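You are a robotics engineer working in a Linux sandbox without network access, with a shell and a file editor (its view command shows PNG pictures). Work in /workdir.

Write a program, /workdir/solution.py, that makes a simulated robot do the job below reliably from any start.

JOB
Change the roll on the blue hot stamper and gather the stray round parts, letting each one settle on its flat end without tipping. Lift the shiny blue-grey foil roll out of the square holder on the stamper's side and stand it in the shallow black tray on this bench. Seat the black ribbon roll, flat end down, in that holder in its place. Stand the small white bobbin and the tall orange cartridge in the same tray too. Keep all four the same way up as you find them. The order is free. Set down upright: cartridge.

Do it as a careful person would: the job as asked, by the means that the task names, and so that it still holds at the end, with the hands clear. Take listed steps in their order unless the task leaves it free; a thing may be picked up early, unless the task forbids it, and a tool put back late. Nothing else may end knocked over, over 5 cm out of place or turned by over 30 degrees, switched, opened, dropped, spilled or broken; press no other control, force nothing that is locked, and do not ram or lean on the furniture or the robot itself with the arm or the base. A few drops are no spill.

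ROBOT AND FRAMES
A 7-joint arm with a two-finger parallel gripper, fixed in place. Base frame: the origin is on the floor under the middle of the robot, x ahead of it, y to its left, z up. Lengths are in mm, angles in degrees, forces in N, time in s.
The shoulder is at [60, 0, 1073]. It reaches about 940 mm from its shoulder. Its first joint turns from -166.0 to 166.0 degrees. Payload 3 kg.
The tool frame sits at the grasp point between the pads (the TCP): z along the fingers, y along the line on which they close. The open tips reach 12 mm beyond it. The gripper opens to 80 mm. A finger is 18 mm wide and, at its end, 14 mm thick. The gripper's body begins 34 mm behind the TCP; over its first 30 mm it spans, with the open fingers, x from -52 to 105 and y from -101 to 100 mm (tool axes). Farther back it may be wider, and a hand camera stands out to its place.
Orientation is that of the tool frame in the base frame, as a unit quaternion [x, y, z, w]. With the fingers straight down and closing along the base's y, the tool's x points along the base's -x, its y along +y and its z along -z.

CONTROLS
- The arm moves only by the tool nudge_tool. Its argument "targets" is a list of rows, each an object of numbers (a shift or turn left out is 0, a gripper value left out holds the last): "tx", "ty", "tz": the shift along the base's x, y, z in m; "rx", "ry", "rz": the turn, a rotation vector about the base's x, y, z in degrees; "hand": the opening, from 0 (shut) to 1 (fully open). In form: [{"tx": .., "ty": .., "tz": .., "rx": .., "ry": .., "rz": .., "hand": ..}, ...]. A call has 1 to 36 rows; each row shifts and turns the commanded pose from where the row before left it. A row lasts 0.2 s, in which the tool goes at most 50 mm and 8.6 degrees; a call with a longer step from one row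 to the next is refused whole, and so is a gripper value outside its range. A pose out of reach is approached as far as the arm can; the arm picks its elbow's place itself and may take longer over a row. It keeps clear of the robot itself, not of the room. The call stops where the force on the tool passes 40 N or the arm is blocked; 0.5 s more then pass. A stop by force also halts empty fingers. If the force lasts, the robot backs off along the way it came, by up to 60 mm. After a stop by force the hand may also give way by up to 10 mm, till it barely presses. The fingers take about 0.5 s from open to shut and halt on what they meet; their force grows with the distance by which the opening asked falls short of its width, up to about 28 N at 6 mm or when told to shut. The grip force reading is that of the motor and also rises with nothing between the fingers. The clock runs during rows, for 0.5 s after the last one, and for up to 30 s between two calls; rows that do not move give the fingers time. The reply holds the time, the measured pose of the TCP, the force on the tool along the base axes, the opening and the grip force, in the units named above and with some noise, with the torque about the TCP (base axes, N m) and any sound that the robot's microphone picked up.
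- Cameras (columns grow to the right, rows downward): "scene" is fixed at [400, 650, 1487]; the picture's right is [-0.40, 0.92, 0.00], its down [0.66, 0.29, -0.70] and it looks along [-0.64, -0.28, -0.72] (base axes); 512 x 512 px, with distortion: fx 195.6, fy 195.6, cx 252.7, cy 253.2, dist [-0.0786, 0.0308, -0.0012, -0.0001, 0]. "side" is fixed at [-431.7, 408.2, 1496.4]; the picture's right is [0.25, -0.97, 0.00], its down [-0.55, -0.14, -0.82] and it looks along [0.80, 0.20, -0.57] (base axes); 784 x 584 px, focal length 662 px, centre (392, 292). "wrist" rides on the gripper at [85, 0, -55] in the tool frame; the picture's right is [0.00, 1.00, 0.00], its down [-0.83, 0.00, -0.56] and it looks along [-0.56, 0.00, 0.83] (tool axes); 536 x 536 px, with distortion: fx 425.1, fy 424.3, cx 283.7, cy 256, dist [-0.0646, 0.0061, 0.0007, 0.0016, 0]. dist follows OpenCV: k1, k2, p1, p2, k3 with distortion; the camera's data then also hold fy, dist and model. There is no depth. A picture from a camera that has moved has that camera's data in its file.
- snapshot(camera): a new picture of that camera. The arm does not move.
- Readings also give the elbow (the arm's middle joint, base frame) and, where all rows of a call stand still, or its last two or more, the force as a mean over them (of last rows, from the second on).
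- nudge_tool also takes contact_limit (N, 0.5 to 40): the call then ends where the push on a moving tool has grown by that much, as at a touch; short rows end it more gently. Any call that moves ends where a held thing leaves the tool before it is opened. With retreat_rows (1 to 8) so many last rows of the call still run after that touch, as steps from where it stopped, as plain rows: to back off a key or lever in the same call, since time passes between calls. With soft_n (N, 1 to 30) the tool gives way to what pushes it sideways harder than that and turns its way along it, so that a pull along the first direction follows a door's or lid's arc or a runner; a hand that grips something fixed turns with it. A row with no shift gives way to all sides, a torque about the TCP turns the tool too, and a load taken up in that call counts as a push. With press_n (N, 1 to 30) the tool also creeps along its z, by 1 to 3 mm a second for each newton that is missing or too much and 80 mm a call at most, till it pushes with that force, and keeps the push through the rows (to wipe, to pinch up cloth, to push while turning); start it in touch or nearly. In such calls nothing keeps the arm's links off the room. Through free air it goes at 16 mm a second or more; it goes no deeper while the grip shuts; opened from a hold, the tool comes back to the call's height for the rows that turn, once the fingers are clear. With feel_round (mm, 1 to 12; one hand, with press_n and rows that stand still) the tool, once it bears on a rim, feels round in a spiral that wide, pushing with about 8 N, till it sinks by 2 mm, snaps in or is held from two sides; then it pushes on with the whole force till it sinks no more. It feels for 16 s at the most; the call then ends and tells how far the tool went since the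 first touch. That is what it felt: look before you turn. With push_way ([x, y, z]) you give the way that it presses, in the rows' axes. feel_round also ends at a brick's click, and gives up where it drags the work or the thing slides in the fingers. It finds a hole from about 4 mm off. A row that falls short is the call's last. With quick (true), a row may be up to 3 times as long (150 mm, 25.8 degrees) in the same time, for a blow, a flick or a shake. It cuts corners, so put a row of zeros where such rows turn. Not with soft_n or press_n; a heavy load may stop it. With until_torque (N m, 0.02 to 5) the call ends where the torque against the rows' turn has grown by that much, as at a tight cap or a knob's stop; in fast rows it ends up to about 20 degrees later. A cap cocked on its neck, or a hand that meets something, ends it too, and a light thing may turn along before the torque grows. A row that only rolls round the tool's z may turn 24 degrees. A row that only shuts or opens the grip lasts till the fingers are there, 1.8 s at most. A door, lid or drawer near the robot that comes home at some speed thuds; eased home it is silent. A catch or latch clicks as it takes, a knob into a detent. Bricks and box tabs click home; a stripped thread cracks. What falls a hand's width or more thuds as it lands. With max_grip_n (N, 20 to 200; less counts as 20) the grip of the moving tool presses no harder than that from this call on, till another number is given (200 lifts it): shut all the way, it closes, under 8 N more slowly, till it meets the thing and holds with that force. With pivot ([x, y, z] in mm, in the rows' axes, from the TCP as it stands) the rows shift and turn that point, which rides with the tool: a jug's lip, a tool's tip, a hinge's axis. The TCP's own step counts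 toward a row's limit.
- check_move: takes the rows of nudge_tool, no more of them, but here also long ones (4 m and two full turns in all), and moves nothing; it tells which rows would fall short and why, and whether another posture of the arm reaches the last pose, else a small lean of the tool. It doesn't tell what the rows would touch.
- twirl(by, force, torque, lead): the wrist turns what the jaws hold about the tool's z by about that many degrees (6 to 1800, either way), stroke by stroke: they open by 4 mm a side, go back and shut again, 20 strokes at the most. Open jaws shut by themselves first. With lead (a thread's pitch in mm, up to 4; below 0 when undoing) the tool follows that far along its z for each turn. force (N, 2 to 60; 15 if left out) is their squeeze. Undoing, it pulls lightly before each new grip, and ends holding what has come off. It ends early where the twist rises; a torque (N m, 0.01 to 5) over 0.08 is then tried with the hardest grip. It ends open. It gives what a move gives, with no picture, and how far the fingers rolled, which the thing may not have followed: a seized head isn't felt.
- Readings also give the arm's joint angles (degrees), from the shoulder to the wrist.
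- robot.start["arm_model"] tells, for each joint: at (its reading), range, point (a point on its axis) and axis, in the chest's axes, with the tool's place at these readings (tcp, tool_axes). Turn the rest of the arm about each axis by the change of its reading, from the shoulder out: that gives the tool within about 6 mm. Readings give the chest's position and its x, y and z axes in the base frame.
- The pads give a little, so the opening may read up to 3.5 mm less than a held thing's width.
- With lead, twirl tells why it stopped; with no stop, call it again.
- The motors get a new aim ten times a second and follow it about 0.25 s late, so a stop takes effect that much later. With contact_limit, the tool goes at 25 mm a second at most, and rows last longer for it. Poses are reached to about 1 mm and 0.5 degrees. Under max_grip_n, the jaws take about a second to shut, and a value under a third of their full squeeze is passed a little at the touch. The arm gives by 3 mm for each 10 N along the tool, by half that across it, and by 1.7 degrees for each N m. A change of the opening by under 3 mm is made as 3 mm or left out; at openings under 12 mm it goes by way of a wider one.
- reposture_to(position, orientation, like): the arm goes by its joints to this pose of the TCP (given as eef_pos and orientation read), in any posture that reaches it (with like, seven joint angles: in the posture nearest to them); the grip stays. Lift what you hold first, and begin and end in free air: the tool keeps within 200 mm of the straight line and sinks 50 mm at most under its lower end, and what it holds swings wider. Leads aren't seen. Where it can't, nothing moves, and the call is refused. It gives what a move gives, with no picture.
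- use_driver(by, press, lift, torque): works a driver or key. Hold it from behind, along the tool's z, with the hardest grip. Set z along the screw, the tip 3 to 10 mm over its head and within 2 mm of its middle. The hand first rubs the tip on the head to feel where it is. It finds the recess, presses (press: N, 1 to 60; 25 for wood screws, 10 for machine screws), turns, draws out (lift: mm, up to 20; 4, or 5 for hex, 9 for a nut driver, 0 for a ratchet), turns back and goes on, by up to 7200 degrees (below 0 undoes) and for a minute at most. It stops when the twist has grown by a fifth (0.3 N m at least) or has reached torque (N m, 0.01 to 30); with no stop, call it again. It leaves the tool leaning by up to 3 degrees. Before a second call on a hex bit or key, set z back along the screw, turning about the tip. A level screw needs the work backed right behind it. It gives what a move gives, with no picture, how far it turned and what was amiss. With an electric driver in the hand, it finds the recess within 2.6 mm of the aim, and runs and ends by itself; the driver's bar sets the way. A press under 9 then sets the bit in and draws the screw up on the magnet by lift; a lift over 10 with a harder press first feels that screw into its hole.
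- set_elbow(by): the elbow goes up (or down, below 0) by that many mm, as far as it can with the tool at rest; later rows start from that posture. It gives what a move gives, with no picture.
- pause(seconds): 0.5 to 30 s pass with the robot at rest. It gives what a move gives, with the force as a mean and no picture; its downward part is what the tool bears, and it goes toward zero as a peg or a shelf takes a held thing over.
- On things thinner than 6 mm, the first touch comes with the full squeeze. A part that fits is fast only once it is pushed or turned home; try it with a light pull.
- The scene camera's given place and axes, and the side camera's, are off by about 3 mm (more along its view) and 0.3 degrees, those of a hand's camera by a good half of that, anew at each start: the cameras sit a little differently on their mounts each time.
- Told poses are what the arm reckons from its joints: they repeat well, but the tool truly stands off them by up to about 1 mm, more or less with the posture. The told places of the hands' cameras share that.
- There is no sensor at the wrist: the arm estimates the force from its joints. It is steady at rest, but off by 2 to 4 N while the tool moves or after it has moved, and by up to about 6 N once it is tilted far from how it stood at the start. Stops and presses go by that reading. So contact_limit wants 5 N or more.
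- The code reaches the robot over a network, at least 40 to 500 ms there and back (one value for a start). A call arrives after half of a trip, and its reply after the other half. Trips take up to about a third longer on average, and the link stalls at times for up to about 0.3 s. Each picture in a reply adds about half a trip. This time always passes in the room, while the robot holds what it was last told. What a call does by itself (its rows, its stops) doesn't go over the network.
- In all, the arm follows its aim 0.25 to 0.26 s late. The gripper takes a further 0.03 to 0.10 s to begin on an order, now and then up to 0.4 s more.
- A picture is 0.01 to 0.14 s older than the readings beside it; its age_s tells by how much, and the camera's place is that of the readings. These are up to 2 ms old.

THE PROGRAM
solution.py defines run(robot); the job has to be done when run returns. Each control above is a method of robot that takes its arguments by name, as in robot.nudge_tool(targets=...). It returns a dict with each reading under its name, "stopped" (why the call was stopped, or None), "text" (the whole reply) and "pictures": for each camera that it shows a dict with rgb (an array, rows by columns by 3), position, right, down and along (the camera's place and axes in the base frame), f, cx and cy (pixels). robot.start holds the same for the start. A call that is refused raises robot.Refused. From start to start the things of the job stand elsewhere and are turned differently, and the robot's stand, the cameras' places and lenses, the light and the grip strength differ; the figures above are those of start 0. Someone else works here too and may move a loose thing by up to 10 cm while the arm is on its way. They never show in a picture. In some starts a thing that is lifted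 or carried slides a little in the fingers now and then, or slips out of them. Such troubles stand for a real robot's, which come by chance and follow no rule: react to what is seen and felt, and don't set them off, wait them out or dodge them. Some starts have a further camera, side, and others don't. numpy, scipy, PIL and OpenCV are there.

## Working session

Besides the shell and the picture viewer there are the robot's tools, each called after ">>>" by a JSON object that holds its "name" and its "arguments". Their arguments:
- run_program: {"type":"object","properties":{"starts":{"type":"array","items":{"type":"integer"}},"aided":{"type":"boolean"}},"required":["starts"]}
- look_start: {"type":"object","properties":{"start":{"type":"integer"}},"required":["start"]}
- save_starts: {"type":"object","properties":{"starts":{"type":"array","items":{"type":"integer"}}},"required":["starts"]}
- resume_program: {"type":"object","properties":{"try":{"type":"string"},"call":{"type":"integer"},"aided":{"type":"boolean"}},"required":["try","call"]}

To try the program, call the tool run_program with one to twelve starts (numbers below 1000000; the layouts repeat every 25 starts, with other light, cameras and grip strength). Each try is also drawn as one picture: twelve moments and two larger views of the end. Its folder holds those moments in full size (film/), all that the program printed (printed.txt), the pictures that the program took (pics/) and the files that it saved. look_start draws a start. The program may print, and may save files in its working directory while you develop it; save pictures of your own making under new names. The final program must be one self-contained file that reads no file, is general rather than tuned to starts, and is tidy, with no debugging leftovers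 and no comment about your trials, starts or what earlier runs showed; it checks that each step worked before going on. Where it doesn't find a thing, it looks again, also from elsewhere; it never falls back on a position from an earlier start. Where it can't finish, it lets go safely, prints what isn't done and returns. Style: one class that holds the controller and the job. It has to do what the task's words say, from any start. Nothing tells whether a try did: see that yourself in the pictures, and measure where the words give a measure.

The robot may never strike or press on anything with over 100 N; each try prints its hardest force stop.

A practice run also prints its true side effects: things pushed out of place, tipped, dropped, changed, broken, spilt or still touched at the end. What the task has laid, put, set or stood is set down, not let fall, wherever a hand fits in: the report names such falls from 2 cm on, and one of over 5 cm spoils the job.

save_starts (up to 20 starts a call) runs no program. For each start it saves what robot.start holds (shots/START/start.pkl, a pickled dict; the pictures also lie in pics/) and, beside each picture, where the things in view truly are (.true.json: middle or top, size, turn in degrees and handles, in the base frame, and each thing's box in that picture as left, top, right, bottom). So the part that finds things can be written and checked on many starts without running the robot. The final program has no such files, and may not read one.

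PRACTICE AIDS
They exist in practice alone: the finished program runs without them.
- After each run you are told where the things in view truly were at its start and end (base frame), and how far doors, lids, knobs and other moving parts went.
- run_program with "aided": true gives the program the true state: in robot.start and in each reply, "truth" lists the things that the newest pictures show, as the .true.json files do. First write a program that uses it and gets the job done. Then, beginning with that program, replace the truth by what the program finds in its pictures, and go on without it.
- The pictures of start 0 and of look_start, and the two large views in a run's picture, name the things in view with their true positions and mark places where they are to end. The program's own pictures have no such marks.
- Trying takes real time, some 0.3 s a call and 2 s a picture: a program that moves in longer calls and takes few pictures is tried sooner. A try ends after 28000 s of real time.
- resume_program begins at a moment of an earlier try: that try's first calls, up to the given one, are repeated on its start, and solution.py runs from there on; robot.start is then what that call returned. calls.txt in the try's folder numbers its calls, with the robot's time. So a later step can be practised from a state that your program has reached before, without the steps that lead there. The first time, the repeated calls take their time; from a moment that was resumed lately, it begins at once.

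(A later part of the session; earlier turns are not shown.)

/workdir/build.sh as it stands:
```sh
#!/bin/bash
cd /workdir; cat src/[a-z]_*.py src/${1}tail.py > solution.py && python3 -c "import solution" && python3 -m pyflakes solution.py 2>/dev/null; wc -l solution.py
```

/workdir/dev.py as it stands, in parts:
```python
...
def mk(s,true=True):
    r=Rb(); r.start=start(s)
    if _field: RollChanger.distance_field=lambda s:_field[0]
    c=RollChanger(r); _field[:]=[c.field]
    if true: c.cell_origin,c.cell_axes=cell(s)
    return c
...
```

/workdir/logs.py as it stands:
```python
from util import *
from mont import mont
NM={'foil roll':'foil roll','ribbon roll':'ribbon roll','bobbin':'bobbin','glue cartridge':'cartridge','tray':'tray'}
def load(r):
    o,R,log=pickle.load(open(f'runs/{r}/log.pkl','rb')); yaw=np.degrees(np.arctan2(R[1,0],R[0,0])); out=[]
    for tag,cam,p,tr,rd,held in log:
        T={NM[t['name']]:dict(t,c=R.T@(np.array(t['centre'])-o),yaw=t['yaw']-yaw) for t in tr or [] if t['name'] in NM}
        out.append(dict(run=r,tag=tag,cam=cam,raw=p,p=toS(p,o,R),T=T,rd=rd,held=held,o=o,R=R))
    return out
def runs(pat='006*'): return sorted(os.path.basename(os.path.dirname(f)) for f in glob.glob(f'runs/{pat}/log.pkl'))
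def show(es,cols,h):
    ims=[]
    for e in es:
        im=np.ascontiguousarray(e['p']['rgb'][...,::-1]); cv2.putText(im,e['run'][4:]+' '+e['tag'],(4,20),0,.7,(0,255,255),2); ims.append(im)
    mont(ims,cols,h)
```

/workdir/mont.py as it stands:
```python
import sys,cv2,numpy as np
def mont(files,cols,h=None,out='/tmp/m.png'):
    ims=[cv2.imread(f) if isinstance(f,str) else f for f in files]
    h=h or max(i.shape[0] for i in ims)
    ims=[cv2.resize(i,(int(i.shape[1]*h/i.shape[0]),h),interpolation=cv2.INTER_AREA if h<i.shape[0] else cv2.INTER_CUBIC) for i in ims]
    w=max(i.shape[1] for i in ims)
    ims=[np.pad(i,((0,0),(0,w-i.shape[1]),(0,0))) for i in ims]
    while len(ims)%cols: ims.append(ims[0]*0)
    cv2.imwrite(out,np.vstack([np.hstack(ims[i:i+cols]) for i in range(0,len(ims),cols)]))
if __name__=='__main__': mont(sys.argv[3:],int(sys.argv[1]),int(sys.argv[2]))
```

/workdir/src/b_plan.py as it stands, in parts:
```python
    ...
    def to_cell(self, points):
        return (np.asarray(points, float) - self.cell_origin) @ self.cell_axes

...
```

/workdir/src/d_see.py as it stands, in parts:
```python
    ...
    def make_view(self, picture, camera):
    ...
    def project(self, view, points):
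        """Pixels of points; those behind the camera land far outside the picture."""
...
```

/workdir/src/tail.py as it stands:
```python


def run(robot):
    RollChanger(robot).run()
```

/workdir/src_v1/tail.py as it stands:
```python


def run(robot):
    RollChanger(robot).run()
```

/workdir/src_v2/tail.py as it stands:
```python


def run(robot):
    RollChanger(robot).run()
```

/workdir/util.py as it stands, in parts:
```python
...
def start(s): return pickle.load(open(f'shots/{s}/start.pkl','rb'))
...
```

>>> {"name": "run_program", "arguments": {"starts": [56,57,58,59,60,61,62,63,64,65]}}

```text
start 56: the program ran to its end; ended at 286 s after 129 calls; force stops 0; side effects: none; picture: runs/018_start56/film.png
truly, at the start (base frame, mm): foil roll middle [431.0, 615.0, 983.0], turned -45.0 degrees; tray middle [352.0, 361.0, 754.0], turned 147.0 degrees; ribbon roll middle [445.0, 177.0, 763.0], turned -56.0 degrees; hot stamper foil holder top [431.0, 615.0, 963.0], turned -45.0 degrees; bobbin middle [597.0, 499.0, 759.0], turned -150.0 degrees; glue cartridge middle [719.0, 436.0, 796.0], turned -43.0 degrees; hot staker heat dial middle [734.0, 181.0, 1183.0], turned to -0.0 degrees (shut 0.0, open 240.0); hot staker power switch middle [681.0, 236.0, 1183.0], turned to 0.0 degrees (shut 0.0, open 90.0); hot staker hot head middle [789.0, 285.0, 1034.0], slid to -0.0 (shut 0.0, open 74.0)
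truly, at the end (base frame, mm): foil roll middle [335.0, 327.0, 767.0], turned -65.0 degrees; tray middle [352.0, 361.0, 754.0], turned 147.0 degrees; ribbon roll middle [431.0, 616.0, 983.0], turned -36.0 degrees; hot stamper foil holder top [431.0, 615.0, 963.0], turned -45.0 degrees; bobbin middle [402.0, 359.0, 763.0], turned -141.0 degrees; glue cartridge middle [348.0, 425.0, 800.0], turned 28.0 degrees; hot stamper hot head middle [308.0, 666.0, 1032.0], slid to -0.0 (shut 0.0, open 76.0); set up instruction sleeve middle [652.0, 786.0, 1327.0], turned to 0.0 degrees (shut -20.0, open 50.0); hot staker power switch middle [681.0, 236.0, 1183.0], turned to 0.0 degrees (shut 0.0, open 90.0); hot stamping instruction sleeve middle [195.0, 781.0, 1438.0], turned to 0.0 degrees (shut -12.0, open 50.0); hot stamper right start button middle [237.0, 463.0, 813.0], slid to -0.0 (shut 0.0, open 5.0)
truly, parts that move: hot staker heat dial turns from 0 (shut) to 240 (open) degrees: -0 at the start, -0 to -0 on the way, -0 at the end; hot staker power switch turns from 0 (shut) to 90 (open) degrees: 0 at the start, 0 to 0 on the way, 0 at the end; hot staker hot head slides from 0 (shut) to 74 (open) mm: -0 at the start, -0 to -0 on the way, -0 at the end; hot staker left start button slides from 0 (shut) to 5 (open) mm: -0 at the start, -0 to -0 on the way, -0 at the end; hot stamper heat dial turns from 0 (shut) to 240 (open) degrees: 0 at the start, 0 to 0 on the way, 0 at the end; hot staker right start button slides from 0 (shut) to 5 (open) mm: -0 at the start, -0 to -0 on the way, -0 at the end; hot stamper right start button slides from 0 (shut) to 5 (open) mm: -0 at the start, -0 to -0 on the way, -0 at the end; hot stamper hot head slides from 0 (shut) to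 76 (open) mm: -0 at the start, -0 to -0 on the way, -0 at the end
Setback: the ribbon roll has moved.
Done: the ribbon roll is in the holder and the other three stand in the tray.

start 57: the program ran to its end; ended at 278 s after 121 calls; force stops 0; side effects: none; picture: runs/018_start57/film.png
truly, at the start (base frame, mm): foil roll middle [651.0, -255.0, 983.0], turned -135.0 degrees; tray middle [340.0, -255.0, 754.0], turned -119.0 degrees; ribbon roll middle [103.0, -389.0, 763.0], turned 33.0 degrees; hot stamper foil holder top [651.0, -255.0, 963.0], turned -135.0 degrees; bobbin middle [553.0, -419.0, 759.0], turned 16.0 degrees; glue cartridge middle [508.0, -350.0, 796.0], turned -85.0 degrees; hot staker power switch middle [271.0, -504.0, 1183.0], turned to 0.0 degrees (shut 0.0, open 90.0); hot staker hot head middle [320.0, -613.0, 1034.0], slid to -0.0 (shut 0.0, open 74.0); hot staker left start button middle [251.0, -407.0, 813.0], slid to -0.0 (shut 0.0, open 5.0); hot staker right start button middle [117.0, -541.0, 813.0], slid to -0.0 (shut 0.0, open 5.0)
truly, at the end (base frame, mm): foil roll middle [289.0, -262.0, 767.0], turned -135.0 degrees; tray middle [340.0, -255.0, 754.0], turned -119.0 degrees; ribbon roll middle [650.0, -254.0, 983.0], turned 38.0 degrees; hot stamper foil holder top [651.0, -255.0, 963.0], turned -135.0 degrees; bobbin middle [375.0, -230.0, 763.0], turned -25.0 degrees; glue cartridge middle [366.0, -315.0, 800.0], turned -85.0 degrees; hot stamper hot head middle [702.0, -131.0, 1032.0], slid to -0.0 (shut 0.0, open 76.0); hot staker hot head middle [320.0, -613.0, 1034.0], slid to -0.0 (shut 0.0, open 74.0); hot stamper right start button middle [499.0, -60.0, 813.0], slid to -0.0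 (shut 0.0, open 5.0); set up instruction sleeve middle [821.0, -475.0, 1327.0], turned to 0.0 degrees (shut -20.0, open 50.0); hot staker left start button middle [251.0, -407.0, 813.0], slid to -0.0 (shut 0.0, open 5.0)
truly, parts that move: hot staker power switch turns from 0 (shut) to 90 (open) degrees: 0 at the start, 0 to 0 on the way, 0 at the end; hot staker hot head slides from 0 (shut) to 74 (open) mm: -0 at the start, -0 to -0 on the way, -0 at the end; hot staker left start button slides from 0 (shut) to 5 (open) mm: -0 at the start, -0 to -0 on the way, -0 at the end; hot staker right start button slides from 0 (shut) to 5 (open) mm: -0 at the start, -0 to -0 on the way, -0 at the end; hot stamper heat dial turns from 0 (shut) to 240 (open) degrees: 0 at the start, 0 to 0 on the way, 0 at the end; hot stamper hot head slides from 0 (shut) to 76 (open) mm: -0 at the start, -0 to -0 on the way, -0 at the end; hot stamper right start button slides from 0 (shut) to 5 (open) mm: -0 at the start, -0 to -0 on the way, -0 at the end; set up instruction sleeve turns from -20 (shut) to 50 (open) degrees: 0 at the start, 0 to 0 on the way, 0 at the end
Done: the ribbon roll is in the holder and the other three stand in the tray.

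start 58: the program ran to its end; ended at 232 s after 119 calls; force stops 0; side effects: none; picture: runs/018_start58/film.png
truly, at the start (base frame, mm): foil roll middle [721.0, -254.0, 983.0], turned -135.0 degrees; tray middle [423.0, -195.0, 754.0], turned 151.0 degrees; ribbon roll middle [245.0, -307.0, 763.0], turned 10.0 degrees; hot stamper foil holder top [721.0, -254.0, 963.0], turned -135.0 degrees; bobbin middle [606.0, -370.0, 759.0], turned -65.0 degrees; glue cartridge middle [552.0, -268.0, 796.0], turned 97.0 degrees; hot staker heat dial middle [288.0, -557.0, 1183.0], turned to -0.0 degrees (shut 0.0, open 240.0); hot staker power switch middle [342.0, -504.0, 1183.0], turned to 0.0 degrees (shut 0.0, open 90.0); hot staker hot head middle [391.0, -612.0, 1034.0], slid to -0.0 (shut 0.0, open 74.0)
truly, at the end (base frame, mm): foil roll middle [443.0, -159.0, 767.0], turned -135.0 degrees; tray middle [423.0, -195.0, 754.0], turned 151.0 degrees; ribbon roll middle [721.0, -255.0, 983.0], turned 19.0 degrees; hot stamper foil holder top [721.0, -254.0, 963.0], turned -135.0 degrees; bobbin middle [398.0, -239.0, 763.0], turned -64.0 degrees; glue cartridge middle [448.0, -233.0, 800.0], turned 96.0 degrees; hot stamper heat dial middle [669.0, -76.0, 1183.0], turned to 0.0 degrees (shut 0.0, open 240.0); hot stamper hot head middle [773.0, -131.0, 1032.0], slid to -0.0 (shut 0.0, open 76.0); hot stamper power switch middle [724.0, -23.0, 1183.0], turned to 0.0 degrees (shut 0.0, open 90.0); set up instruction sleeve middle [892.0, -474.0, 1327.0], turned to 0.0 degrees (shut -20.0, open 50.0); hot staker power switch middle [342.0, -504.0, 1183.0], turned to 0.0 degrees (shut 0.0, open 90.0); hot stamping instruction sleeve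 middle [887.0, -17.0, 1438.0], turned to 0.0 degrees (shut -12.0, open 50.0); hot stamper right start button middle [569.0, -60.0, 813.0], slid to -0.0 (shut 0.0, open 5.0)
truly, parts that move: hot staker heat dial turns from 0 (shut) to 240 (open) degrees: -0 at the start, -0 to -0 on the way, -0 at the end; hot staker power switch turns from 0 (shut) to 90 (open) degrees: 0 at the start, 0 to 0 on the way, 0 at the end; hot staker hot head slides from 0 (shut) to 74 (open) mm: -0 at the start, -0 to -0 on the way, -0 at the end; hot staker right start button slides from 0 (shut) to 5 (open) mm: -0 at the start, -0 to -0 on the way, -0 at the end; hot staker left start button slides from 0 (shut) to 5 (open) mm: -0 at the start, -0 to -0 on the way, -0 at the end; hot stamper heat dial turns from 0 (shut) to 240 (open) degrees: 0 at the start, 0 to 0 on the way, 0 at the end; hot stamper hot head slides from 0 (shut) to 76 (open) mm: -0 at the start, -0 to -0 on the way, -0 at the end; hot stamper power switch turns from 0 (shut) to 90 (open) degrees: 0 at the start, 0 to 0 on the way, 0 at the end
Done: the ribbon roll is in the holder and the other three stand in the tray.

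start 59: the program ran to its end; ended at 253 s after 120 calls; force stops 0; side effects: none; picture: runs/018_start59/film.png
truly, at the start (base frame, mm): foil roll middle [740.0, 280.0, 983.0], turned -90.0 degrees; tray middle [479.0, 121.0, 754.0], turned 4.0 degrees; ribbon roll middle [675.0, 72.0, 763.0], turned -95.0 degrees; hot stamper foil holder top [740.0, 280.0, 963.0], turned -90.0 degrees; bobbin middle [771.0, 62.0, 759.0], turned 138.0 degrees; glue cartridge middle [507.0, 253.0, 796.0], turned -176.0 degrees; hot staker power switch middle [648.0, -165.0, 1183.0], turned to 0.0 degrees (shut 0.0, open 90.0); hot staker heat dial middle [647.0, -241.0, 1183.0], turned to -0.0 degrees (shut 0.0, open 240.0); hot stamper heat dial middle [577.0, 369.0, 1183.0], turned to 0.0 degrees (shut 0.0, open 240.0); hot staker left start button middle [565.0, -110.0, 813.0], slid to -0.0 (shut 0.0, open 5.0)
truly, at the end (base frame, mm): foil roll middle [445.0, 159.0, 767.0], turned -110.0 degrees; tray middle [479.0, 121.0, 754.0], turned 4.0 degrees; ribbon roll middle [740.0, 279.0, 983.0], turned -80.0 degrees; hot stamper foil holder top [740.0, 280.0, 963.0], turned -90.0 degrees; bobbin middle [521.0, 105.0, 763.0], turned 149.0 degrees; glue cartridge middle [516.0, 174.0, 800.0], turned -175.0 degrees; hot stamper heat dial middle [577.0, 369.0, 1183.0], turned to 0.0 degrees (shut 0.0, open 240.0); hot stamper hot head middle [689.0, 404.0, 1032.0], slid to -0.0 (shut 0.0, open 76.0); hot stamper power switch middle [578.0, 445.0, 1183.0], turned to 0.0 degrees (shut 0.0, open 90.0); set up instruction sleeve middle [1016.0, 245.0, 1327.0], turned to 0.0 degrees (shut -20.0, open 50.0); hot staker power switch middle [648.0,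 -165.0, 1183.0], turned to 0.0 degrees (shut 0.0, open 90.0); hot stamping instruction sleeve middle [690.0, 565.0, 1438.0], turned to 0.0 degrees (shut -12.0, open 50.0); hot stamper right start button middle [495.0, 310.0, 813.0], slid to -0.0 (shut 0.0, open 5.0)
truly, parts that move: hot staker power switch turns from 0 (shut) to 90 (open) degrees: 0 at the start, 0 to 0 on the way, 0 at the end; hot staker heat dial turns from 0 (shut) to 240 (open) degrees: -0 at the start, -0 to -0 on the way, -0 at the end; hot stamper heat dial turns from 0 (shut) to 240 (open) degrees: 0 at the start, 0 to 0 on the way, 0 at the end; hot staker left start button slides from 0 (shut) to 5 (open) mm: -0 at the start, -0 to -0 on the way, -0 at the end; hot stamper hot head slides from 0 (shut) to 76 (open) mm: -0 at the start, -0 to -0 on the way, -0 at the end; hot stamper power switch turns from 0 (shut) to 90 (open) degrees: 0 at the start, 0 to 0 on the way, 0 at the end; hot staker hot head slides from 0 (shut) to 74 (open) mm: -0 at the start, -0 to -0 on the way, -0 at the end; hot stamper right start button slides from 0 (shut) to 5 (open) mm: -0 at the start, -0 to -0 on the way, -0 at the end
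Done: the ribbon roll is in the holder and the other three stand in the tray.

start 60: the program ran to its end; ended at 289 s after 130 calls; force stops 0; side effects: none; picture: runs/018_start60/film.png
truly, at the start (base frame, mm): foil roll middle [149.0, 827.0, 983.0], turned -45.0 degrees; tray middle [86.0, 536.0, 754.0], turned 52.0 degrees; ribbon roll middle [197.0, 365.0, 763.0], turned 63.0 degrees; hot stamper foil holder top [149.0, 827.0, 963.0], turned -45.0 degrees; bobbin middle [332.0, 615.0, 759.0], turned -59.0 degrees; glue cartridge middle [381.0, 694.0, 796.0], turned 31.0 degrees; hot stamper heat dial middle [-29.0, 775.0, 1183.0], turned to 0.0 degrees (shut 0.0, open 240.0); hot stamper power switch middle [-82.0, 830.0, 1183.0], turned to 0.0 degrees (shut 0.0, open 90.0); hot stamper hot head middle [25.0, 879.0, 1032.0], slid to -0.0 (shut 0.0, open 76.0); hot staker power switch middle [399.0, 448.0, 1183.0], turned to 0.0 degrees (shut 0.0, open 90.0)
truly, at the end (base frame, mm): foil roll middle [34.0, 537.0, 767.0], turned -65.0 degrees; tray middle [86.0, 536.0, 754.0], turned 52.0 degrees; ribbon roll middle [149.0, 827.0, 983.0], turned 83.0 degrees; hot stamper foil holder top [149.0, 827.0, 963.0], turned -45.0 degrees; bobbin middle [124.0, 557.0, 763.0], turned -20.0 degrees; glue cartridge middle [72.0, 598.0, 800.0], turned 30.0 degrees; hot stamper heat dial middle [-29.0, 775.0, 1183.0], turned to 0.0 degrees (shut 0.0, open 240.0); hot stamper hot head middle [25.0, 879.0, 1032.0], slid to -0.0 (shut 0.0, open 76.0); hot stamper power switch middle [-82.0, 830.0, 1183.0], turned to 0.0 degrees (shut 0.0, open 90.0); set up instruction sleeve middle [369.0, 998.0, 1327.0], turned to 0.0 degrees (shut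 -20.0, open 50.0); hot stamping instruction sleeve middle [-88.0, 994.0, 1438.0], turned to 0.0 degrees (shut -12.0, open 50.0); hot stamper right start button middle [-46.0, 675.0, 813.0], slid to -0.0 (shut 0.0, open 5.0); hot staker power switch middle [399.0, 448.0, 1183.0], turned to 0.0 degrees (shut 0.0, open 90.0)
truly, parts that move: hot stamper heat dial turns from 0 (shut) to 240 (open) degrees: 0 at the start, 0 to 0 on the way, 0 at the end; hot stamper power switch turns from 0 (shut) to 90 (open) degrees: 0 at the start, 0 to 0 on the way, 0 at the end; hot stamper hot head slides from 0 (shut) to 76 (open) mm: -0 at the start, -0 to -0 on the way, -0 at the end; hot staker power switch turns from 0 (shut) to 90 (open) degrees: 0 at the start, 0 to 0 on the way, 0 at the end; hot stamper right start button slides from 0 (shut) to 5 (open) mm: -0 at the start, -0 to -0 on the way, -0 at the end; hot staker heat dial turns from 0 (shut) to 240 (open) degrees: -0 at the start, -0 to -0 on the way, -0 at the end; hot staker hot head slides from 0 (shut) to 74 (open) mm: -0 at the start, -0 to -0 on the way, -0 at the end; set up instruction sleeve turns from -20 (shut) to 50 (open) degrees: 0 at the start, 0 to 0 on the way, 0 at the end
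Setback: the ribbon roll has moved.
Done: the ribbon roll is in the holder and the other three stand in the tray.

start 61: the program ran to its end; ended at 252 s after 121 calls; force stops 0; side effects: none; picture: runs/018_start61/film.png
truly, at the start (base frame, mm): foil roll middle [330.0, -690.0, 983.0], turned 180.0 degrees; tray middle [217.0, -469.0, 754.0], turned 70.0 degrees; ribbon roll middle [50.0, -486.0, 763.0], turned 39.0 degrees; hot stamper foil holder top [330.0, -690.0, 963.0], turned 180.0 degrees; bobbin middle [38.0, -405.0, 759.0], turned 38.0 degrees; glue cartridge middle [105.0, -707.0, 796.0], turned -121.0 degrees; hot staker power switch middle [-115.0, -598.0, 1183.0], turned to 0.0 degrees (shut 0.0, open 90.0); hot staker heat dial middle [-191.0, -597.0, 1183.0], turned to -0.0 degrees (shut 0.0, open 240.0); hot staker hot head middle [-157.0, -709.0, 1034.0], slid to -0.0 (shut 0.0, open 74.0); hot staker left start button middle [-60.0, -515.0, 813.0], slid to -0.0 (shut 0.0, open 5.0); hot staker right start button middle [-250.0, -515.0, 813.0], slid to -0.0 (shut 0.0, open 5.0)
truly, at the end (base frame, mm): foil roll middle [242.0, -515.0, 767.0], turned -140.0 degrees; tray middle [217.0, -470.0, 754.0], turned 70.0 degrees; ribbon roll middle [329.0, -691.0, 983.0], turned -111.0 degrees; hot stamper foil holder top [330.0, -690.0, 963.0], turned 180.0 degrees; bobbin middle [210.0, -428.0, 763.0], turned 38.0 degrees; glue cartridge middle [154.0, -493.0, 800.0], turned -121.0 degrees; hot stamper heat dial middle [419.0, -527.0, 1183.0], turned to 0.0 degrees (shut 0.0, open 240.0); hot stamper hot head middle [454.0, -639.0, 1032.0], slid to -0.0 (shut 0.0, open 76.0); hot stamper power switch middle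 [495.0, -529.0, 1183.0], turned to 0.0 degrees (shut 0.0, open 90.0); set up instruction sleeve middle [295.0, -967.0, 1327.0], turned to 0.0 degrees (shut -20.0, open 50.0); hot staker power switch middle [-115.0, -598.0, 1183.0], turned to 0.0 degrees (shut 0.0, open 90.0); hot stamping instruction sleeve middle [615.0, -640.0, 1438.0], turned to 0.0 degrees (shut -12.0, open 50.0); hot stamper right start button middle [360.0, -445.0, 813.0], slid to -0.0 (shut 0.0, open 5.0)
truly, parts that move: hot staker power switch turns from 0 (shut) to 90 (open) degrees: 0 at the start, 0 to 0 on the way, 0 at the end; hot staker heat dial turns from 0 (shut) to 240 (open) degrees: -0 at the start, -0 to -0 on the way, -0 at the end; hot staker hot head slides from 0 (shut) to 74 (open) mm: -0 at the start, -0 to -0 on the way, -0 at the end; hot staker left start button slides from 0 (shut) to 5 (open) mm: -0 at the start, -0 to -0 on the way, -0 at the end; hot staker right start button slides from 0 (shut) to 5 (open) mm: -0 at the start, -0 to -0 on the way, -0 at the end; hot stamper heat dial turns from 0 (shut) to 240 (open) degrees: 0 at the start, 0 to 0 on the way, 0 at the end; hot stamper hot head slides from 0 (shut) to 76 (open) mm: -0 at the start, -0 to -0 on the way, -0 at the end; hot stamper power switch turns from 0 (shut) to 90 (open) degrees: 0 at the start, 0 to 0 on the way, 0 at the end
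Done: the ribbon roll is in the holder and the other three stand in the tray.

start 62: the program ran to its end; ended at 276 s after 126 calls; force stops 0; side effects: none; picture: runs/018_start62/film.png
truly, at the start (base frame, mm): foil roll middle [78.0, 827.0, 983.0], turned -45.0 degrees; tray middle [27.0, 523.0, 754.0], turned -61.0 degrees; ribbon roll middle [236.0, 305.0, 763.0], turned -36.0 degrees; hot stamper foil holder top [78.0, 827.0, 963.0], turned -45.0 degrees; bobbin middle [224.0, 571.0, 759.0], turned 177.0 degrees; glue cartridge middle [0.0, 718.0, 796.0], turned 118.0 degrees; hot staker power switch middle [328.0, 448.0, 1183.0], turned to 0.0 degrees (shut 0.0, open 90.0); hot staker heat dial middle [381.0, 393.0, 1183.0], turned to -0.0 degrees (shut 0.0, open 240.0); hot stamper heat dial middle [-100.0, 775.0, 1183.0], turned to 0.0 degrees (shut 0.0, open 240.0); hot staker left start button middle [230.0, 428.0, 813.0], slid to -0.0 (shut 0.0, open 5.0); hot staker hot head middle [436.0, 497.0, 1034.0], slid to -0.0 (shut 0.0, open 74.0)
truly, at the end (base frame, mm): foil roll middle [56.0, 505.0, 767.0], turned -15.0 degrees; tray middle [27.0, 523.0, 754.0], turned -61.0 degrees; ribbon roll middle [78.0, 828.0, 983.0], turned 48.0 degrees; hot stamper foil holder top [78.0, 827.0, 963.0], turned -45.0 degrees; bobbin middle [25.0, 569.0, 763.0], turned -173.0 degrees; glue cartridge middle [-37.0, 536.0, 800.0], turned 119.0 degrees; hot stamper heat dial middle [-100.0, 775.0, 1183.0], turned to 0.0 degrees (shut 0.0, open 240.0); hot stamper hot head middle [-46.0, 879.0, 1032.0], slid to -0.0 (shut 0.0, open 76.0); hot stamper power switch middle [-153.0, 830.0, 1183.0], turned to 0.0 degrees (shut 0.0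, open 90.0); set up instruction sleeve middle [298.0, 998.0, 1327.0], turned to 0.0 degrees (shut -20.0, open 50.0); hot staker power switch middle [328.0, 448.0, 1183.0], turned to 0.0 degrees (shut 0.0, open 90.0); hot stamper right start button middle [-117.0, 675.0, 813.0], slid to -0.0 (shut 0.0, open 5.0)
truly, parts that move: hot staker power switch turns from 0 (shut) to 90 (open) degrees: 0 at the start, 0 to 0 on the way, 0 at the end; hot staker heat dial turns from 0 (shut) to 240 (open) degrees: -0 at the start, -0 to -0 on the way, -0 at the end; hot stamper heat dial turns from 0 (shut) to 240 (open) degrees: 0 at the start, 0 to 0 on the way, 0 at the end; hot staker left start button slides from 0 (shut) to 5 (open) mm: -0 at the start, -0 to -0 on the way, -0 at the end; hot staker hot head slides from 0 (shut) to 74 (open) mm: -0 at the start, -0 to -0 on the way, -0 at the end; hot stamper hot head slides from 0 (shut) to 76 (open) mm: -0 at the start, -0 to -0 on the way, -0 at the end; hot stamper power switch turns from 0 (shut) to 90 (open) degrees: 0 at the start, 0 to 0 on the way, 0 at the end; set up instruction sleeve turns from -20 (shut) to 50 (open) degrees: 0 at the start, 0 to 0 on the way, 0 at the end
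Setback: the arm fell short.
Done: the ribbon roll is in the holder and the other three stand in the tray.

start 63: the program ran to its end; ended at 266 s after 127 calls; force stops 0; side effects: none; picture: runs/018_start63/film.png
truly, at the start (base frame, mm): foil roll middle [651.0, -325.0, 983.0], turned -135.0 degrees; tray middle [398.0, -278.0, 754.0], turned -116.0 degrees; ribbon roll middle [211.0, -383.0, 763.0], turned -71.0 degrees; hot stamper foil holder top [651.0, -325.0, 963.0], turned -135.0 degrees; bobbin middle [544.0, -457.0, 759.0], turned 2.0 degrees; glue cartridge middle [284.0, -407.0, 796.0], turned 45.0 degrees; hot stamper heat dial middle [598.0, -147.0, 1183.0], turned to 0.0 degrees (shut 0.0, open 240.0); hot stamper power switch middle [653.0, -94.0, 1183.0], turned to 0.0 degrees (shut 0.0, open 90.0); hot stamper hot head middle [702.0, -201.0, 1032.0], slid to -0.0 (shut 0.0, open 76.0); hot stamping instruction sleeve middle [817.0, -88.0, 1438.0], turned to 0.0 degrees (shut -12.0, open 50.0); hot stamper right start button middle [499.0, -131.0, 813.0], slid to -0.0 (shut 0.0, open 5.0)
truly, at the end (base frame, mm): foil roll middle [366.0, -261.0, 767.0], turned -175.0 degrees; tray middle [398.0, -278.0, 754.0], turned -116.0 degrees; ribbon roll middle [650.0, -326.0, 983.0], turned -50.0 degrees; hot stamper foil holder top [651.0, -325.0, 963.0], turned -135.0 degrees; bobbin middle [403.0, -322.0, 763.0], turned 3.0 degrees; glue cartridge middle [462.0, -264.0, 800.0], turned 115.0 degrees; hot stamper heat dial middle [598.0, -147.0, 1183.0], turned to 0.0 degrees (shut 0.0, open 240.0); hot stamper hot head middle [702.0, -201.0, 1032.0], slid to -0.0 (shut 0.0, open 76.0); hot stamper power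 switch middle [653.0, -94.0, 1183.0], turned to 0.0 degrees (shut 0.0, open 90.0); set up instruction sleeve middle [822.0, -545.0, 1327.0], turned to 0.0 degrees (shut -20.0, open 50.0); hot staker power switch middle [271.0, -575.0, 1183.0], turned to 0.0 degrees (shut 0.0, open 90.0); hot stamping instruction sleeve middle [817.0, -88.0, 1438.0], turned to 0.0 degrees (shut -12.0, open 50.0); hot stamper right start button middle [499.0, -131.0, 813.0], slid to -0.0 (shut 0.0, open 5.0)
truly, parts that move: hot stamper heat dial turns from 0 (shut) to 240 (open) degrees: 0 at the start, 0 to 0 on the way, 0 at the end; hot stamper power switch turns from 0 (shut) to 90 (open) degrees: 0 at the start, 0 to 0 on the way, 0 at the end; hot stamper hot head slides from 0 (shut) to 76 (open) mm: -0 at the start, -0 to -0 on the way, -0 at the end; hot stamping instruction sleeve turns from -12 (shut) to 50 (open) degrees: 0 at the start, 0 to 0 on the way, 0 at the end; hot stamper right start button slides from 0 (shut) to 5 (open) mm: -0 at the start, -0 to -0 on the way, -0 at the end; hot staker power switch turns from 0 (shut) to 90 (open) degrees: 0 at the start, 0 to 0 on the way, 0 at the end; hot staker heat dial turns from 0 (shut) to 240 (open) degrees: -0 at the start, -0 to -0 on the way, -0 at the end; hot staker left start button slides from 0 (shut) to 5 (open) mm: -0 at the start, -0 to -0 on the way, -0 at the end
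Setback: the ribbon roll is not where it was.
Done: the ribbon roll is in the holder and the other three stand in the tray.

start 64: the program ran to its end; ended at 496 s after 335 calls; force stops 0; side effects: none; picture: runs/018_start64/film.png
truly, at the start (base frame, mm): foil roll middle [78.0, 898.0, 983.0], turned -45.0 degrees; tray middle [17.0, 601.0, 754.0], turned 60.0 degrees; ribbon roll middle [154.0, 402.0, 763.0], turned -48.0 degrees; hot stamper foil holder top [78.0, 898.0, 963.0], turned -45.0 degrees; bobbin middle [228.0, 427.0, 759.0], turned -47.0 degrees; glue cartridge middle [255.0, 747.0, 796.0], turned -121.0 degrees
truly, at the end (base frame, mm): foil roll middle [78.0, 898.0, 983.0], turned -45.0 degrees; tray middle [17.0, 601.0, 754.0], turned 60.0 degrees; ribbon roll middle [154.0, 402.0, 763.0], turned -48.0 degrees; hot stamper foil holder top [78.0, 898.0, 963.0], turned -45.0 degrees; bobbin middle [228.0, 427.0, 759.0], turned -47.0 degrees; glue cartridge middle [255.0, 747.0, 796.0], turned -121.0 degrees; hot stamper heat dial middle [-100.0, 846.0, 1183.0], turned to 0.0 degrees (shut 0.0, open 240.0); hot stamper power switch middle [-153.0, 900.0, 1183.0], turned to 0.0 degrees (shut 0.0, open 90.0); hot stamper right start button middle [-117.0, 746.0, 813.0], slid to -0.0 (shut 0.0, open 5.0)
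truly, parts that move: hot stamper heat dial turns from 0 (shut) to 240 (open) degrees: 0 at the start, 0 to 0 on the way, 0 at the end; hot stamper power switch turns from 0 (shut) to 90 (open) degrees: 0 at the start, 0 to 0 on the way, 0 at the end; hot stamper right start button slides from 0 (shut) to 5 (open) mm: -0 at the start, -0 to -0 on the way, -0 at the end
 arm fell short.
Setback on the way to a look: a move was refused: row 1 steps farther than a row can; nothing moved.
Setback on the way to a look: the arm fell short.
Setback: the arm fell short.
Setback on the way to a look: the arm fell short.
Setback on the way to a look: the arm fell short.
Setback on the way to a look: the arm fell short.
Setback on the way to a look: the arm fell short.
Setback on the way to a look: a move was refused: row 1 steps farther than a row can; nothing moved.
Setback on the way to a look: the arm fell short.
Setback on the way to a look: the arm fell short.
Setback on the way to a look: the arm fell short.
Setback on the way to a look: a move was refused: row 1 steps farther than a row can; nothing moved.
Setback on the way to a look: the arm fell short.
Setback: a move was refused: row 1 steps farther than a row can; nothing moved.
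Setback on the way to a look: the arm fell short.
Setback on the way to a look: the arm fell short.
Setback on the way to a look: the arm fell short.
Setback on the way to a look: the arm fell short.
Setback on the way to a look: a move was refused: row 1 steps farther than a row can; nothing moved.
Setback on the way to a look: the arm fell short.
Setback on the way to a look: the arm fell short.
Setback on the way to a look: the arm fell short.
Setback on the way to a look: a move was refused: row 1 steps farther than a row can; nothing moved.
Setback on the way to a look: the arm fell short.
Setback on the way to a look: the arm fell short.
Setback on the way to a look: the arm fell short.
Setback on the way to a look: the arm fell short.
Setback on the way to a look: the arm fell short.
Setback on the way to a look: the arm fell short.
Setback on the way to a look: the arm fell short.
Setback on the way to a look: the arm fell short.
Setback on the way to a look: the arm fell short.
Setback on the way to a look: a move was refused: row 1 steps farther than a row can; nothing moved.
Setback on the way to a look: the arm fell short.
Setback on the way to a look: the arm fell short.
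Setback on the way to a look: the arm fell short.
Setback on the way to a look: a move was refused: row 1 steps farther than a row can; nothing moved.
Setback on the way to a look: the arm fell short.
Not done: the bobbin has not been set in the tray.
Not done: the foil roll has not been set in the tray.
Not done: the ribbon roll has not been set in the holder.
Not done: the cartridge has not been set in the tray.

start 65: the program ran to its end; ended at 230 s after 117 calls; force stops 0; side effects: none; picture: runs/018_start65/film.png
truly, at the start (base frame, mm): foil roll middle [640.0, 430.0, 983.0], turned -90.0 degrees; tray middle [410.0, 303.0, 754.0], turned -166.0 degrees; ribbon roll middle [399.0, 145.0, 763.0], turned -174.0 degrees; hot stamper foil holder top [640.0, 430.0, 963.0], turned -90.0 degrees; bobbin middle [738.0, 211.0, 759.0], turned -3.0 degrees; glue cartridge middle [691.0, 387.0, 796.0], turned -114.0 degrees; hot staker power switch middle [548.0, -15.0, 1183.0], turned to 0.0 degrees (shut 0.0, open 90.0); hot staker heat dial middle [547.0, -91.0, 1183.0], turned to -0.0 degrees (shut 0.0, open 240.0); hot stamper heat dial middle [477.0, 519.0, 1183.0], turned to 0.0 degrees (shut 0.0, open 240.0); hot staker hot head middle [660.0, -57.0, 1034.0], slid to -0.0 (shut 0.0, open 74.0); hot stamper power switch middle [478.0, 595.0, 1183.0], turned to 0.0 degrees (shut 0.0, open 90.0)
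truly, at the end (base frame, mm): foil roll middle [394.0, 256.0, 767.0], turned -10.0 degrees; tray middle [410.0, 303.0, 754.0], turned -165.0 degrees; ribbon roll middle [641.0, 430.0, 983.0], turned 171.0 degrees; hot stamper foil holder top [640.0, 430.0, 963.0], turned -90.0 degrees; bobbin middle [456.0, 297.0, 763.0], turned -2.0 degrees; glue cartridge middle [438.0, 362.0, 800.0], turned -104.0 degrees; hot stamper heat dial middle [477.0, 519.0, 1183.0], turned to 0.0 degrees (shut 0.0, open 240.0); hot stamper hot head middle [589.0, 554.0, 1032.0], slid to -0.0 (shut 0.0, open 76.0); hot stamper power switch middle [478.0, 595.0, 1183.0], turned to 0.0 degrees (shut 0.0, open 90.0); set up instruction sleeve middle [916.0, 395.0, 1327.0], turned to 0.0 degrees (shut -20.0, open 50.0); hot stamping instruction sleeve middle [590.0, 715.0, 1438.0], turned to 0.0 degrees (shut -12.0, open 50.0); hot stamper right start button middle [395.0, 460.0, 813.0], slid to -0.0 (shut 0.0, open 5.0); hot staker power switch middle [548.0, -15.0, 1183.0], turned to 0.0 degrees (shut 0.0, open 90.0)
truly, parts that move: hot staker power switch turns from 0 (shut) to 90 (open) degrees: 0 at the start, 0 to 0 on the way, 0 at the end; hot staker heat dial turns from 0 (shut) to 240 (open) degrees: -0 at the start, -0 to -0 on the way, -0 at the end; hot stamper heat dial turns from 0 (shut) to 240 (open) degrees: 0 at the start, 0 to 0 on the way, 0 at the end; hot staker hot head slides from 0 (shut) to 74 (open) mm: -0 at the start, -0 to -0 on the way, -0 at the end; hot stamper power switch turns from 0 (shut) to 90 (open) degrees: 0 at the start, 0 to 0 on the way, 0 at the end; hot staker left start button slides from 0 (shut) to 5 (open) mm: -0 at the start, -0 to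 -0 on the way, -0 at the end; hot stamper hot head slides from 0 (shut) to 76 (open) mm: -0 at the start, -0 to -0 on the way, -0 at the end; hot stamper right start button slides from 0 (shut) to 5 (open) mm: -0 at the start, -0 to -0 on the way, -0 at the end
Done: the ribbon roll is in the holder and the other three stand in the tray.
```

```bash
cd /workdir && head -8 runs/018_start64/printed.txt; head -24 runs/018_start64/calls.txt | tr '\n' ';'; ls runs/018_start64/pics | head -30 | tr '\n' ' '; ./build.sh dev
```

```text
Setback on the way to a look: the arm fell short.
Setback on the way to a look: the arm fell short.
Setback on the way to a look: the arm fell short.
Setback on the way to a look: the arm fell short.
Setback on the way to a look: the arm fell short.
Setback on the way to a look: the arm fell short.
Setback on the way to a look: a move was refused: row 1 steps farther than a row can; nothing moved.
Setback on the way to a look: the arm fell short.
1 6.8 s nudge_tool;2 8.3 s nudge_tool;3 11.4 s nudge_tool;4 12.9 s nudge_tool;5 14.4 s nudge_tool;6 15.9 s nudge_tool;7 18.1 s nudge_tool;8 19.9 s nudge_tool;9 21.4 s nudge_tool;10 22.9 s nudge_tool;11 24.5 s nudge_tool;12 26.3 s nudge_tool;13 27.4 s set_elbow;14 31.0 s nudge_tool;15 32.4 s nudge_tool;16 34.2 s nudge_tool;17 35.6 s nudge_tool;18 37.1 s nudge_tool;19 38.7 s nudge_tool;20 40.6 s nudge_tool;21 42.5 s nudge_tool;22 44.0 s nudge_tool;23 45.5 s nudge_tool;24 47.1 s nudge_tool;000_scene.json 000_scene.png 000_side.json 000_side.png 000_wrist.json 000_wrist.png 1796 solution.py
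```

View /workdir/runs/018_start64/film.png

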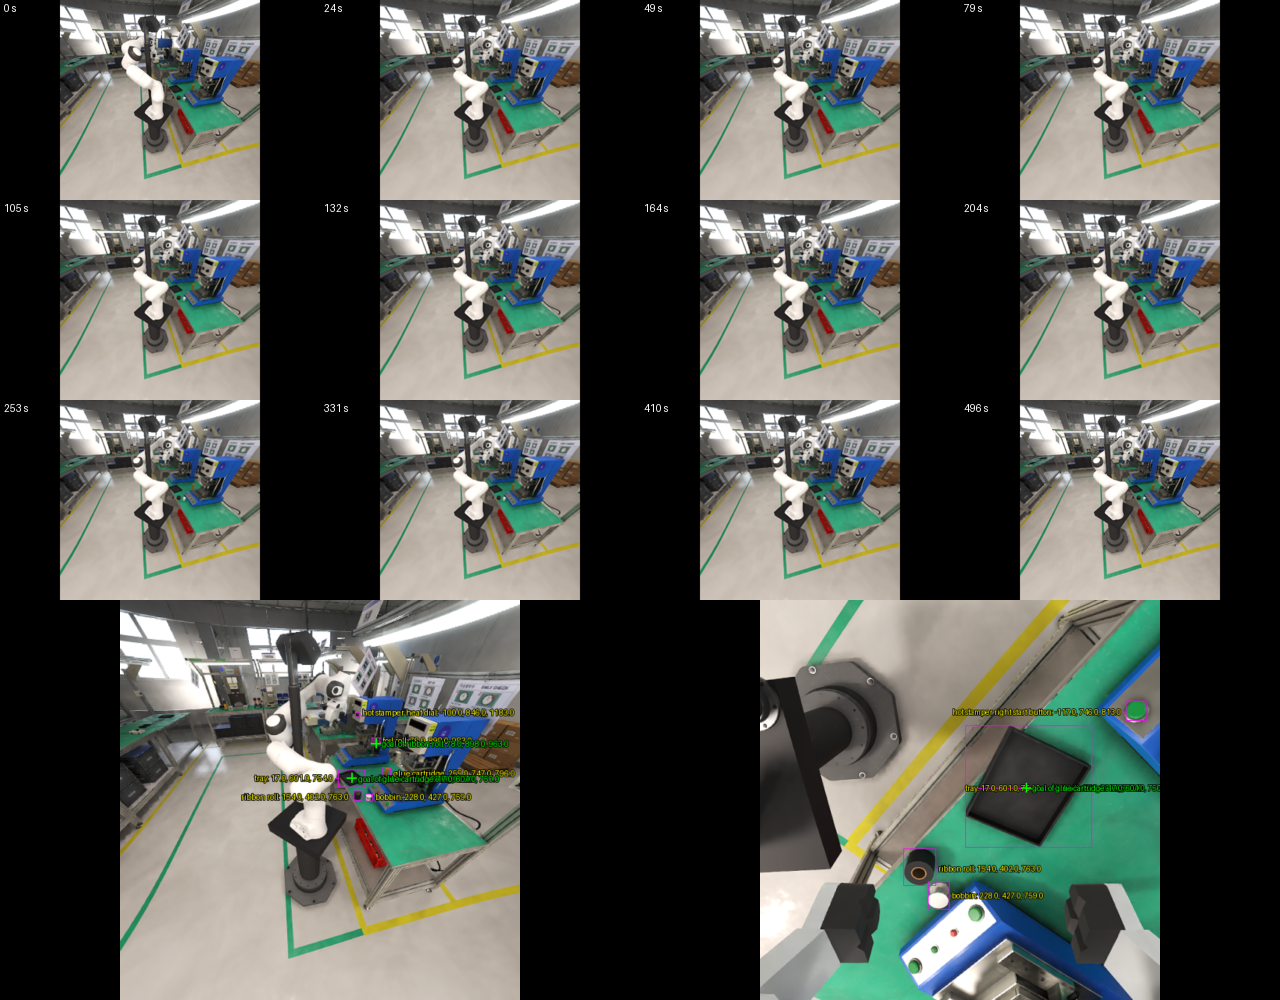

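>>> {"name": "save_starts", "arguments": {"starts": [64]}}

```text
shots/64: start.pkl, pics/000_scene.true.json, pics/000_wrist.true.json, pics/000_side.true.json
```

```bash
cd /workdir && cat > solution.py <<'E'
def run(robot):
    print(robot.start['text'][:1200])
    for row in ({'tz':0.02},{'tx':0.02},{'ty':0.02},{'tx':-0.02},{'ty':-0.02}):
        r=robot.check_move(targets=[row]*3); print(row,r['text'][:420])
E
python3 - <<'E'
import pickle
for s in range(40):
    st=pickle.load(open(f'/workdir/shots/{s}/start.pkl','rb')); print(s,st['eef_pos'],[round(x) for x in st['joint angles']],[round(x) for x in st['elbow']]) if s in (0,14,39,10,35,12,37) else 0
E
```

```text
0 [-46.4, 483.1, 1273.6] [47, -17, 46, 100, 12, 91, 93] [-8, 14, 1392]
10 [-20.7, 383.7, 1264.6] [70, -32, 23, 119, 12, 91, 90] [-5, -86, 1381]
12 [152.4, 525.1, 1191.5] [79, -5, 1, 107, 0, 78, 80] [68, 52, 1395]
14 [-66.1, 403.7, 1260.5] [76, -26, 24, 115, 10, 90, 98] [11, -63, 1390]
35 [-165.3, 528.0, 1283.1] [66, 8, 52, 81, -6, 94, 117] [38, 110, 1380]
37 [100.2, 400.8, 1227.6] [75, -28, 7, 124, 3, 84, 81] [30, -72, 1390]
39 [-17.9, 439.9, 1234.0] [45, -30, 42, 115, 20, 88, 82] [-52, -35, 1378]
```

>>> {"name": "resume_program", "arguments": {"try": "runs/018_start64", "call": 1}}

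```text
start 64: the program ran to its end; ended at 8 s after 5 calls; force stops 0; side effects: none; picture: runs/020_start64/film.png
truly, at the start (base frame, mm): foil roll middle [78.0, 898.0, 983.0], turned -45.0 degrees; tray middle [17.0, 601.0, 754.0], turned 60.0 degrees; ribbon roll middle [154.0, 402.0, 763.0], turned -48.0 degrees; hot stamper foil holder top [78.0, 898.0, 963.0], turned -45.0 degrees; bobbin middle [228.0, 427.0, 759.0], turned -47.0 degrees; glue cartridge middle [255.0, 747.0, 796.0], turned -121.0 degrees
truly, at the end (base frame, mm): foil roll middle [78.0, 898.0, 983.0], turned -45.0 degrees; tray middle [17.0, 601.0, 754.0], turned 60.0 degrees; ribbon roll middle [154.0, 402.0, 763.0], turned -48.0 degrees; hot stamper foil holder top [78.0, 898.0, 963.0], turned -45.0 degrees; bobbin middle [228.0, 427.0, 759.0], turned -47.0 degrees; glue cartridge middle [255.0, 747.0, 796.0], turned -121.0 degrees; hot stamper heat dial middle [-100.0, 846.0, 1183.0], turned to 0.0 degrees (shut 0.0, open 240.0); hot stamper power switch middle [-153.0, 900.0, 1183.0], turned to 0.0 degrees (shut 0.0, open 90.0); hot stamper right start button middle [-117.0, 746.0, 813.0], slid to -0.0 (shut 0.0, open 5.0)
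truly, parts that move: hot stamper heat dial turns from 0 (shut) to 240 (open) degrees: 0 at the start, 0 to 0 on the way, 0 at the end; hot stamper power switch turns from 0 (shut) to 90 (open) degrees: 0 at the start, 0 to 0 on the way, 0 at the end; hot stamper right start button slides from 0 (shut) to 5 (open) mm: -0 at the start, -0 to -0 on the way, -0 at the end
time_s: 6.8
eef_pos: [-131.1, 511.2, 1189.3]
orientation: [0.049, 0.995, 0.005, -0.084]
force: [0.0, 1.0, 0.4]
ft_torque: [-0.37, -0.16, 0.11]
grip_width: 80.0
grasp_force: 0.0
joint angles: [-5.9, -74.2, 58.5, 102.3, 75.6, 119.0, 71.9]
elbow: [-223.2, 100.0, 1200.8]
out of reach, approached as far as the arm can: row 13 (row 13: the arm would meet the robot's body; short by 20.0 mm and 1.0 degrees)
joints allow a turn about the tool's z of: [0.0, 0.0]
chest position: [0.0, -0.1, 1073.0]
chest axes: [[1.0, -0.0001, 0.0], [0.0001, 1.0, 0.0], [0.0, 0.0, 1.0]]
{'tz': 0.02} would fall short: row 1, 2, 3 (row 1: the arm would meet the robot's body; short by 19.0 mm and 0.0 degrees; no clear posture reaches the last pose from here; it does with the tool turned by [-15.0, 1.0, 3.0] degrees about the base axes)
{'tx': 0.02} would fall short: row 1, 2, 3 (row 1: the arm would meet the robot's body; short by 19.0 mm and 0.0 degrees; another posture of the arm reaches the last pose)
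{'ty': 0.02} would fall short: row 1, 2, 3 (row 1: the arm would meet the robot's body; short by 19.0 mm and 0.0 degrees; another posture of the arm reaches the last pose)
{'tx': -0.02} every row is in reach
{'ty': -0.02} every row is in reach
```

```bash
cd /workdir && ./build.sh dev && cat plantest.py | head -40; python3 - <<'E'
import pickle
st=pickle.load(open('/workdir/shots/64/start.pkl','rb')); print(st['text'][:500])
E
python3 mont.py 3 430 shots/64/pics/000_scene.png shots/64/pics/000_side.png shots/64/pics/000_wrist.png
```

```text
1796 solution.py
from dev import *
def mkp(s):
    c=mk(s); T=truth(s); c.unsure=set(); c.missing=set()
    c.tray=np.r_[c.to_cell(T['tray']['centre'])[:2],T['tray']['yaw']-T['hot stamper foil holder']['yaw']]
    for m,n in NM.items():
        if n!='tray': c.parts[n]=(c.to_cell(T[m]['centre'])*(1,1,0)+UP*((963 if n[0]=='f' else 743)+PARTS[n].height/2),UP)
    c.holder=np.zeros(2); return c
def go(c,way):
    path=np.concatenate([np.linspace(a,b,30)[1:] for a,b in zip(way,way[1:])])
    q,F=c.follow(c.joints()[None],path[None]); F=F[0,-1,7]
    c.reading=dict(c.reading,**{'joint angles':q[0,-1],'eef_pos':c.cell_axes@F[:3,3]+c.cell_origin,'orientation':Rotation.from_matrix(c.cell_axes@F[:3,:3]).as_quat()})
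def move(c):
    c.reading=dict(c.reading,grip_width=80); c.vain_eyes=[]; c.raise_elbow=lambda:0
    try: go(c,c.cautiously(c.plan_view,(np.array(OVERVIEW[0],float),OVERVIEW[1]))[0])
    except Setback: print('noview')
    act,n,w=c.choose(c.ready()); k=c.caution; go(c,w); g=w[-2]
    if act==c.roll:
        c.parts[n]=(c.parts[n][0]+(w[-1]-w[-2])[:3]/2,c.parts[n][1]); go(c,[w[-1],w[-1]+w[-3]-w[-2]]); return f' roll{k}/{g[4]:.0f}' 
    c.held,c.hold=n,c.hold_at(c.parts[n],g)
    try: (w2,foot),(_,place)=c.cautiously(c.plan_carry,*((n,p) for p in (GOALS[n],'bench','side')))
    finally: c.held=None
    go(c,w2.poses); q=w2.poses[-2]; c.parts[n]=c.at_rest(n,q[:3]+tool_axes(q)@c.hold[0],tool_axes(q)@c.hold[1]); p=w2.poses[:-2]
    ft=[(q[:3]+tool_axes(q)@(c.hold[0]-c.hold[1]*PARTS[n].height/2))[2]-743 for q in p]
    return f' {n[:3]}>{place[0]}'+(f' C{k},{c.caution}' if min(k,c.caution)<1 else '')+f' l{g[4]:.0f}'+(f'>{q[4]:.0f}' if abs(q[4]-g[4])>1 else '')+' h'+','.join('%.0f'%f for f in ft[1:-1])+'|'
if __name__=='__main__':
  for s in eval(sys.argv[1]):
    c=mkp(s); t=time.time(); out=f'{s}:'
    for k in range(8):
        if not c.ready(): break
        try: out+=move(c)
        except Setback as e: out+=f' X({e})'
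    print(out,'LEFT' if c.pending() else '',f'{time.time()-t:.0f}s',flush=True)
time_s: 0.0
eef_pos: [-289.5, 389.5, 1200.0]
orientation: [0.0, 1.0, 0.0, 0.001]
force: [0.0, 0.0, 0.0]
ft_torque: [0.0, 0.0, 0.0]
grip_width: 80.0
grasp_force: 0.0
joint angles: [36.3, -45.2, 68.5, 104.6, 41.3, 94.3, 100.7]
elbow: [-149.0, -57.9, 1317.0]
chest position: [0.0, -0.1, 1073.0]
chest axes: [[1.0, -0.0002, 0.0], [0.0002, 1.0, 0.0], [0.0, 0.0, 1.0]]
```

View /tmp/m.png

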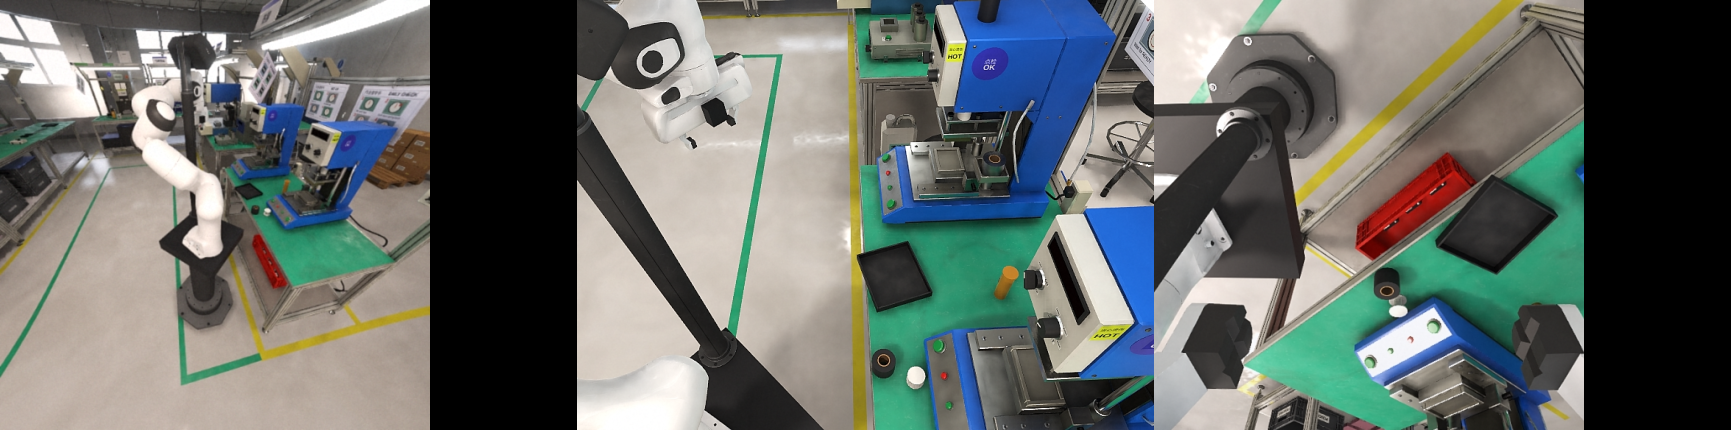

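```bash
cd /workdir && cat > /tmp/mast.py <<'E'
import sys; sys.path.insert(0,'/workdir')
from dev import *
from mont import mont
ims=[]
for s,cam,box in ((64,'scene',(120,0,340,330)),(64,'side',(0,0,400,584)),(64,'wrist',(0,0,340,536)),(39,'scene',None),(35,'scene',None),(10,'scene',None),(3,'scene',None),(7,'scene',None)):
    c=mk(s); p=c.robot.start['pictures'][cam]; v=c.make_view(p,cam); k=2
    im=cv2.resize(np.ascontiguousarray(p['rgb'][...,::-1]),None,fx=k,fy=k,interpolation=cv2.INTER_CUBIC)
    P=c.to_cell([(-160,165,z) for z in range(750,1801,50)]); px=c.project(v,P[None])[0]
    for (x,y),z in zip(px,range(750,1801,50)): cv2.circle(im,(int(k*x),int(k*y)),4 if z%250==0 else 2,(0,0,255) if z!=1600 else (0,255,255),-1)
    if box is None:
        q=px[(px>0).all(1)]; x,y=q.mean(0).astype(int) if len(q) else (256,256); x=min(max(x,110),402); y=min(max(y,165),347); box=(x-110,y-165,x+110,y+165)
    ims.append(im[k*box[1]:k*box[3],k*box[0]:k*box[2]])
mont(ims,4,480)
E
python3 /tmp/mast.py
```

```text
(no output)
```

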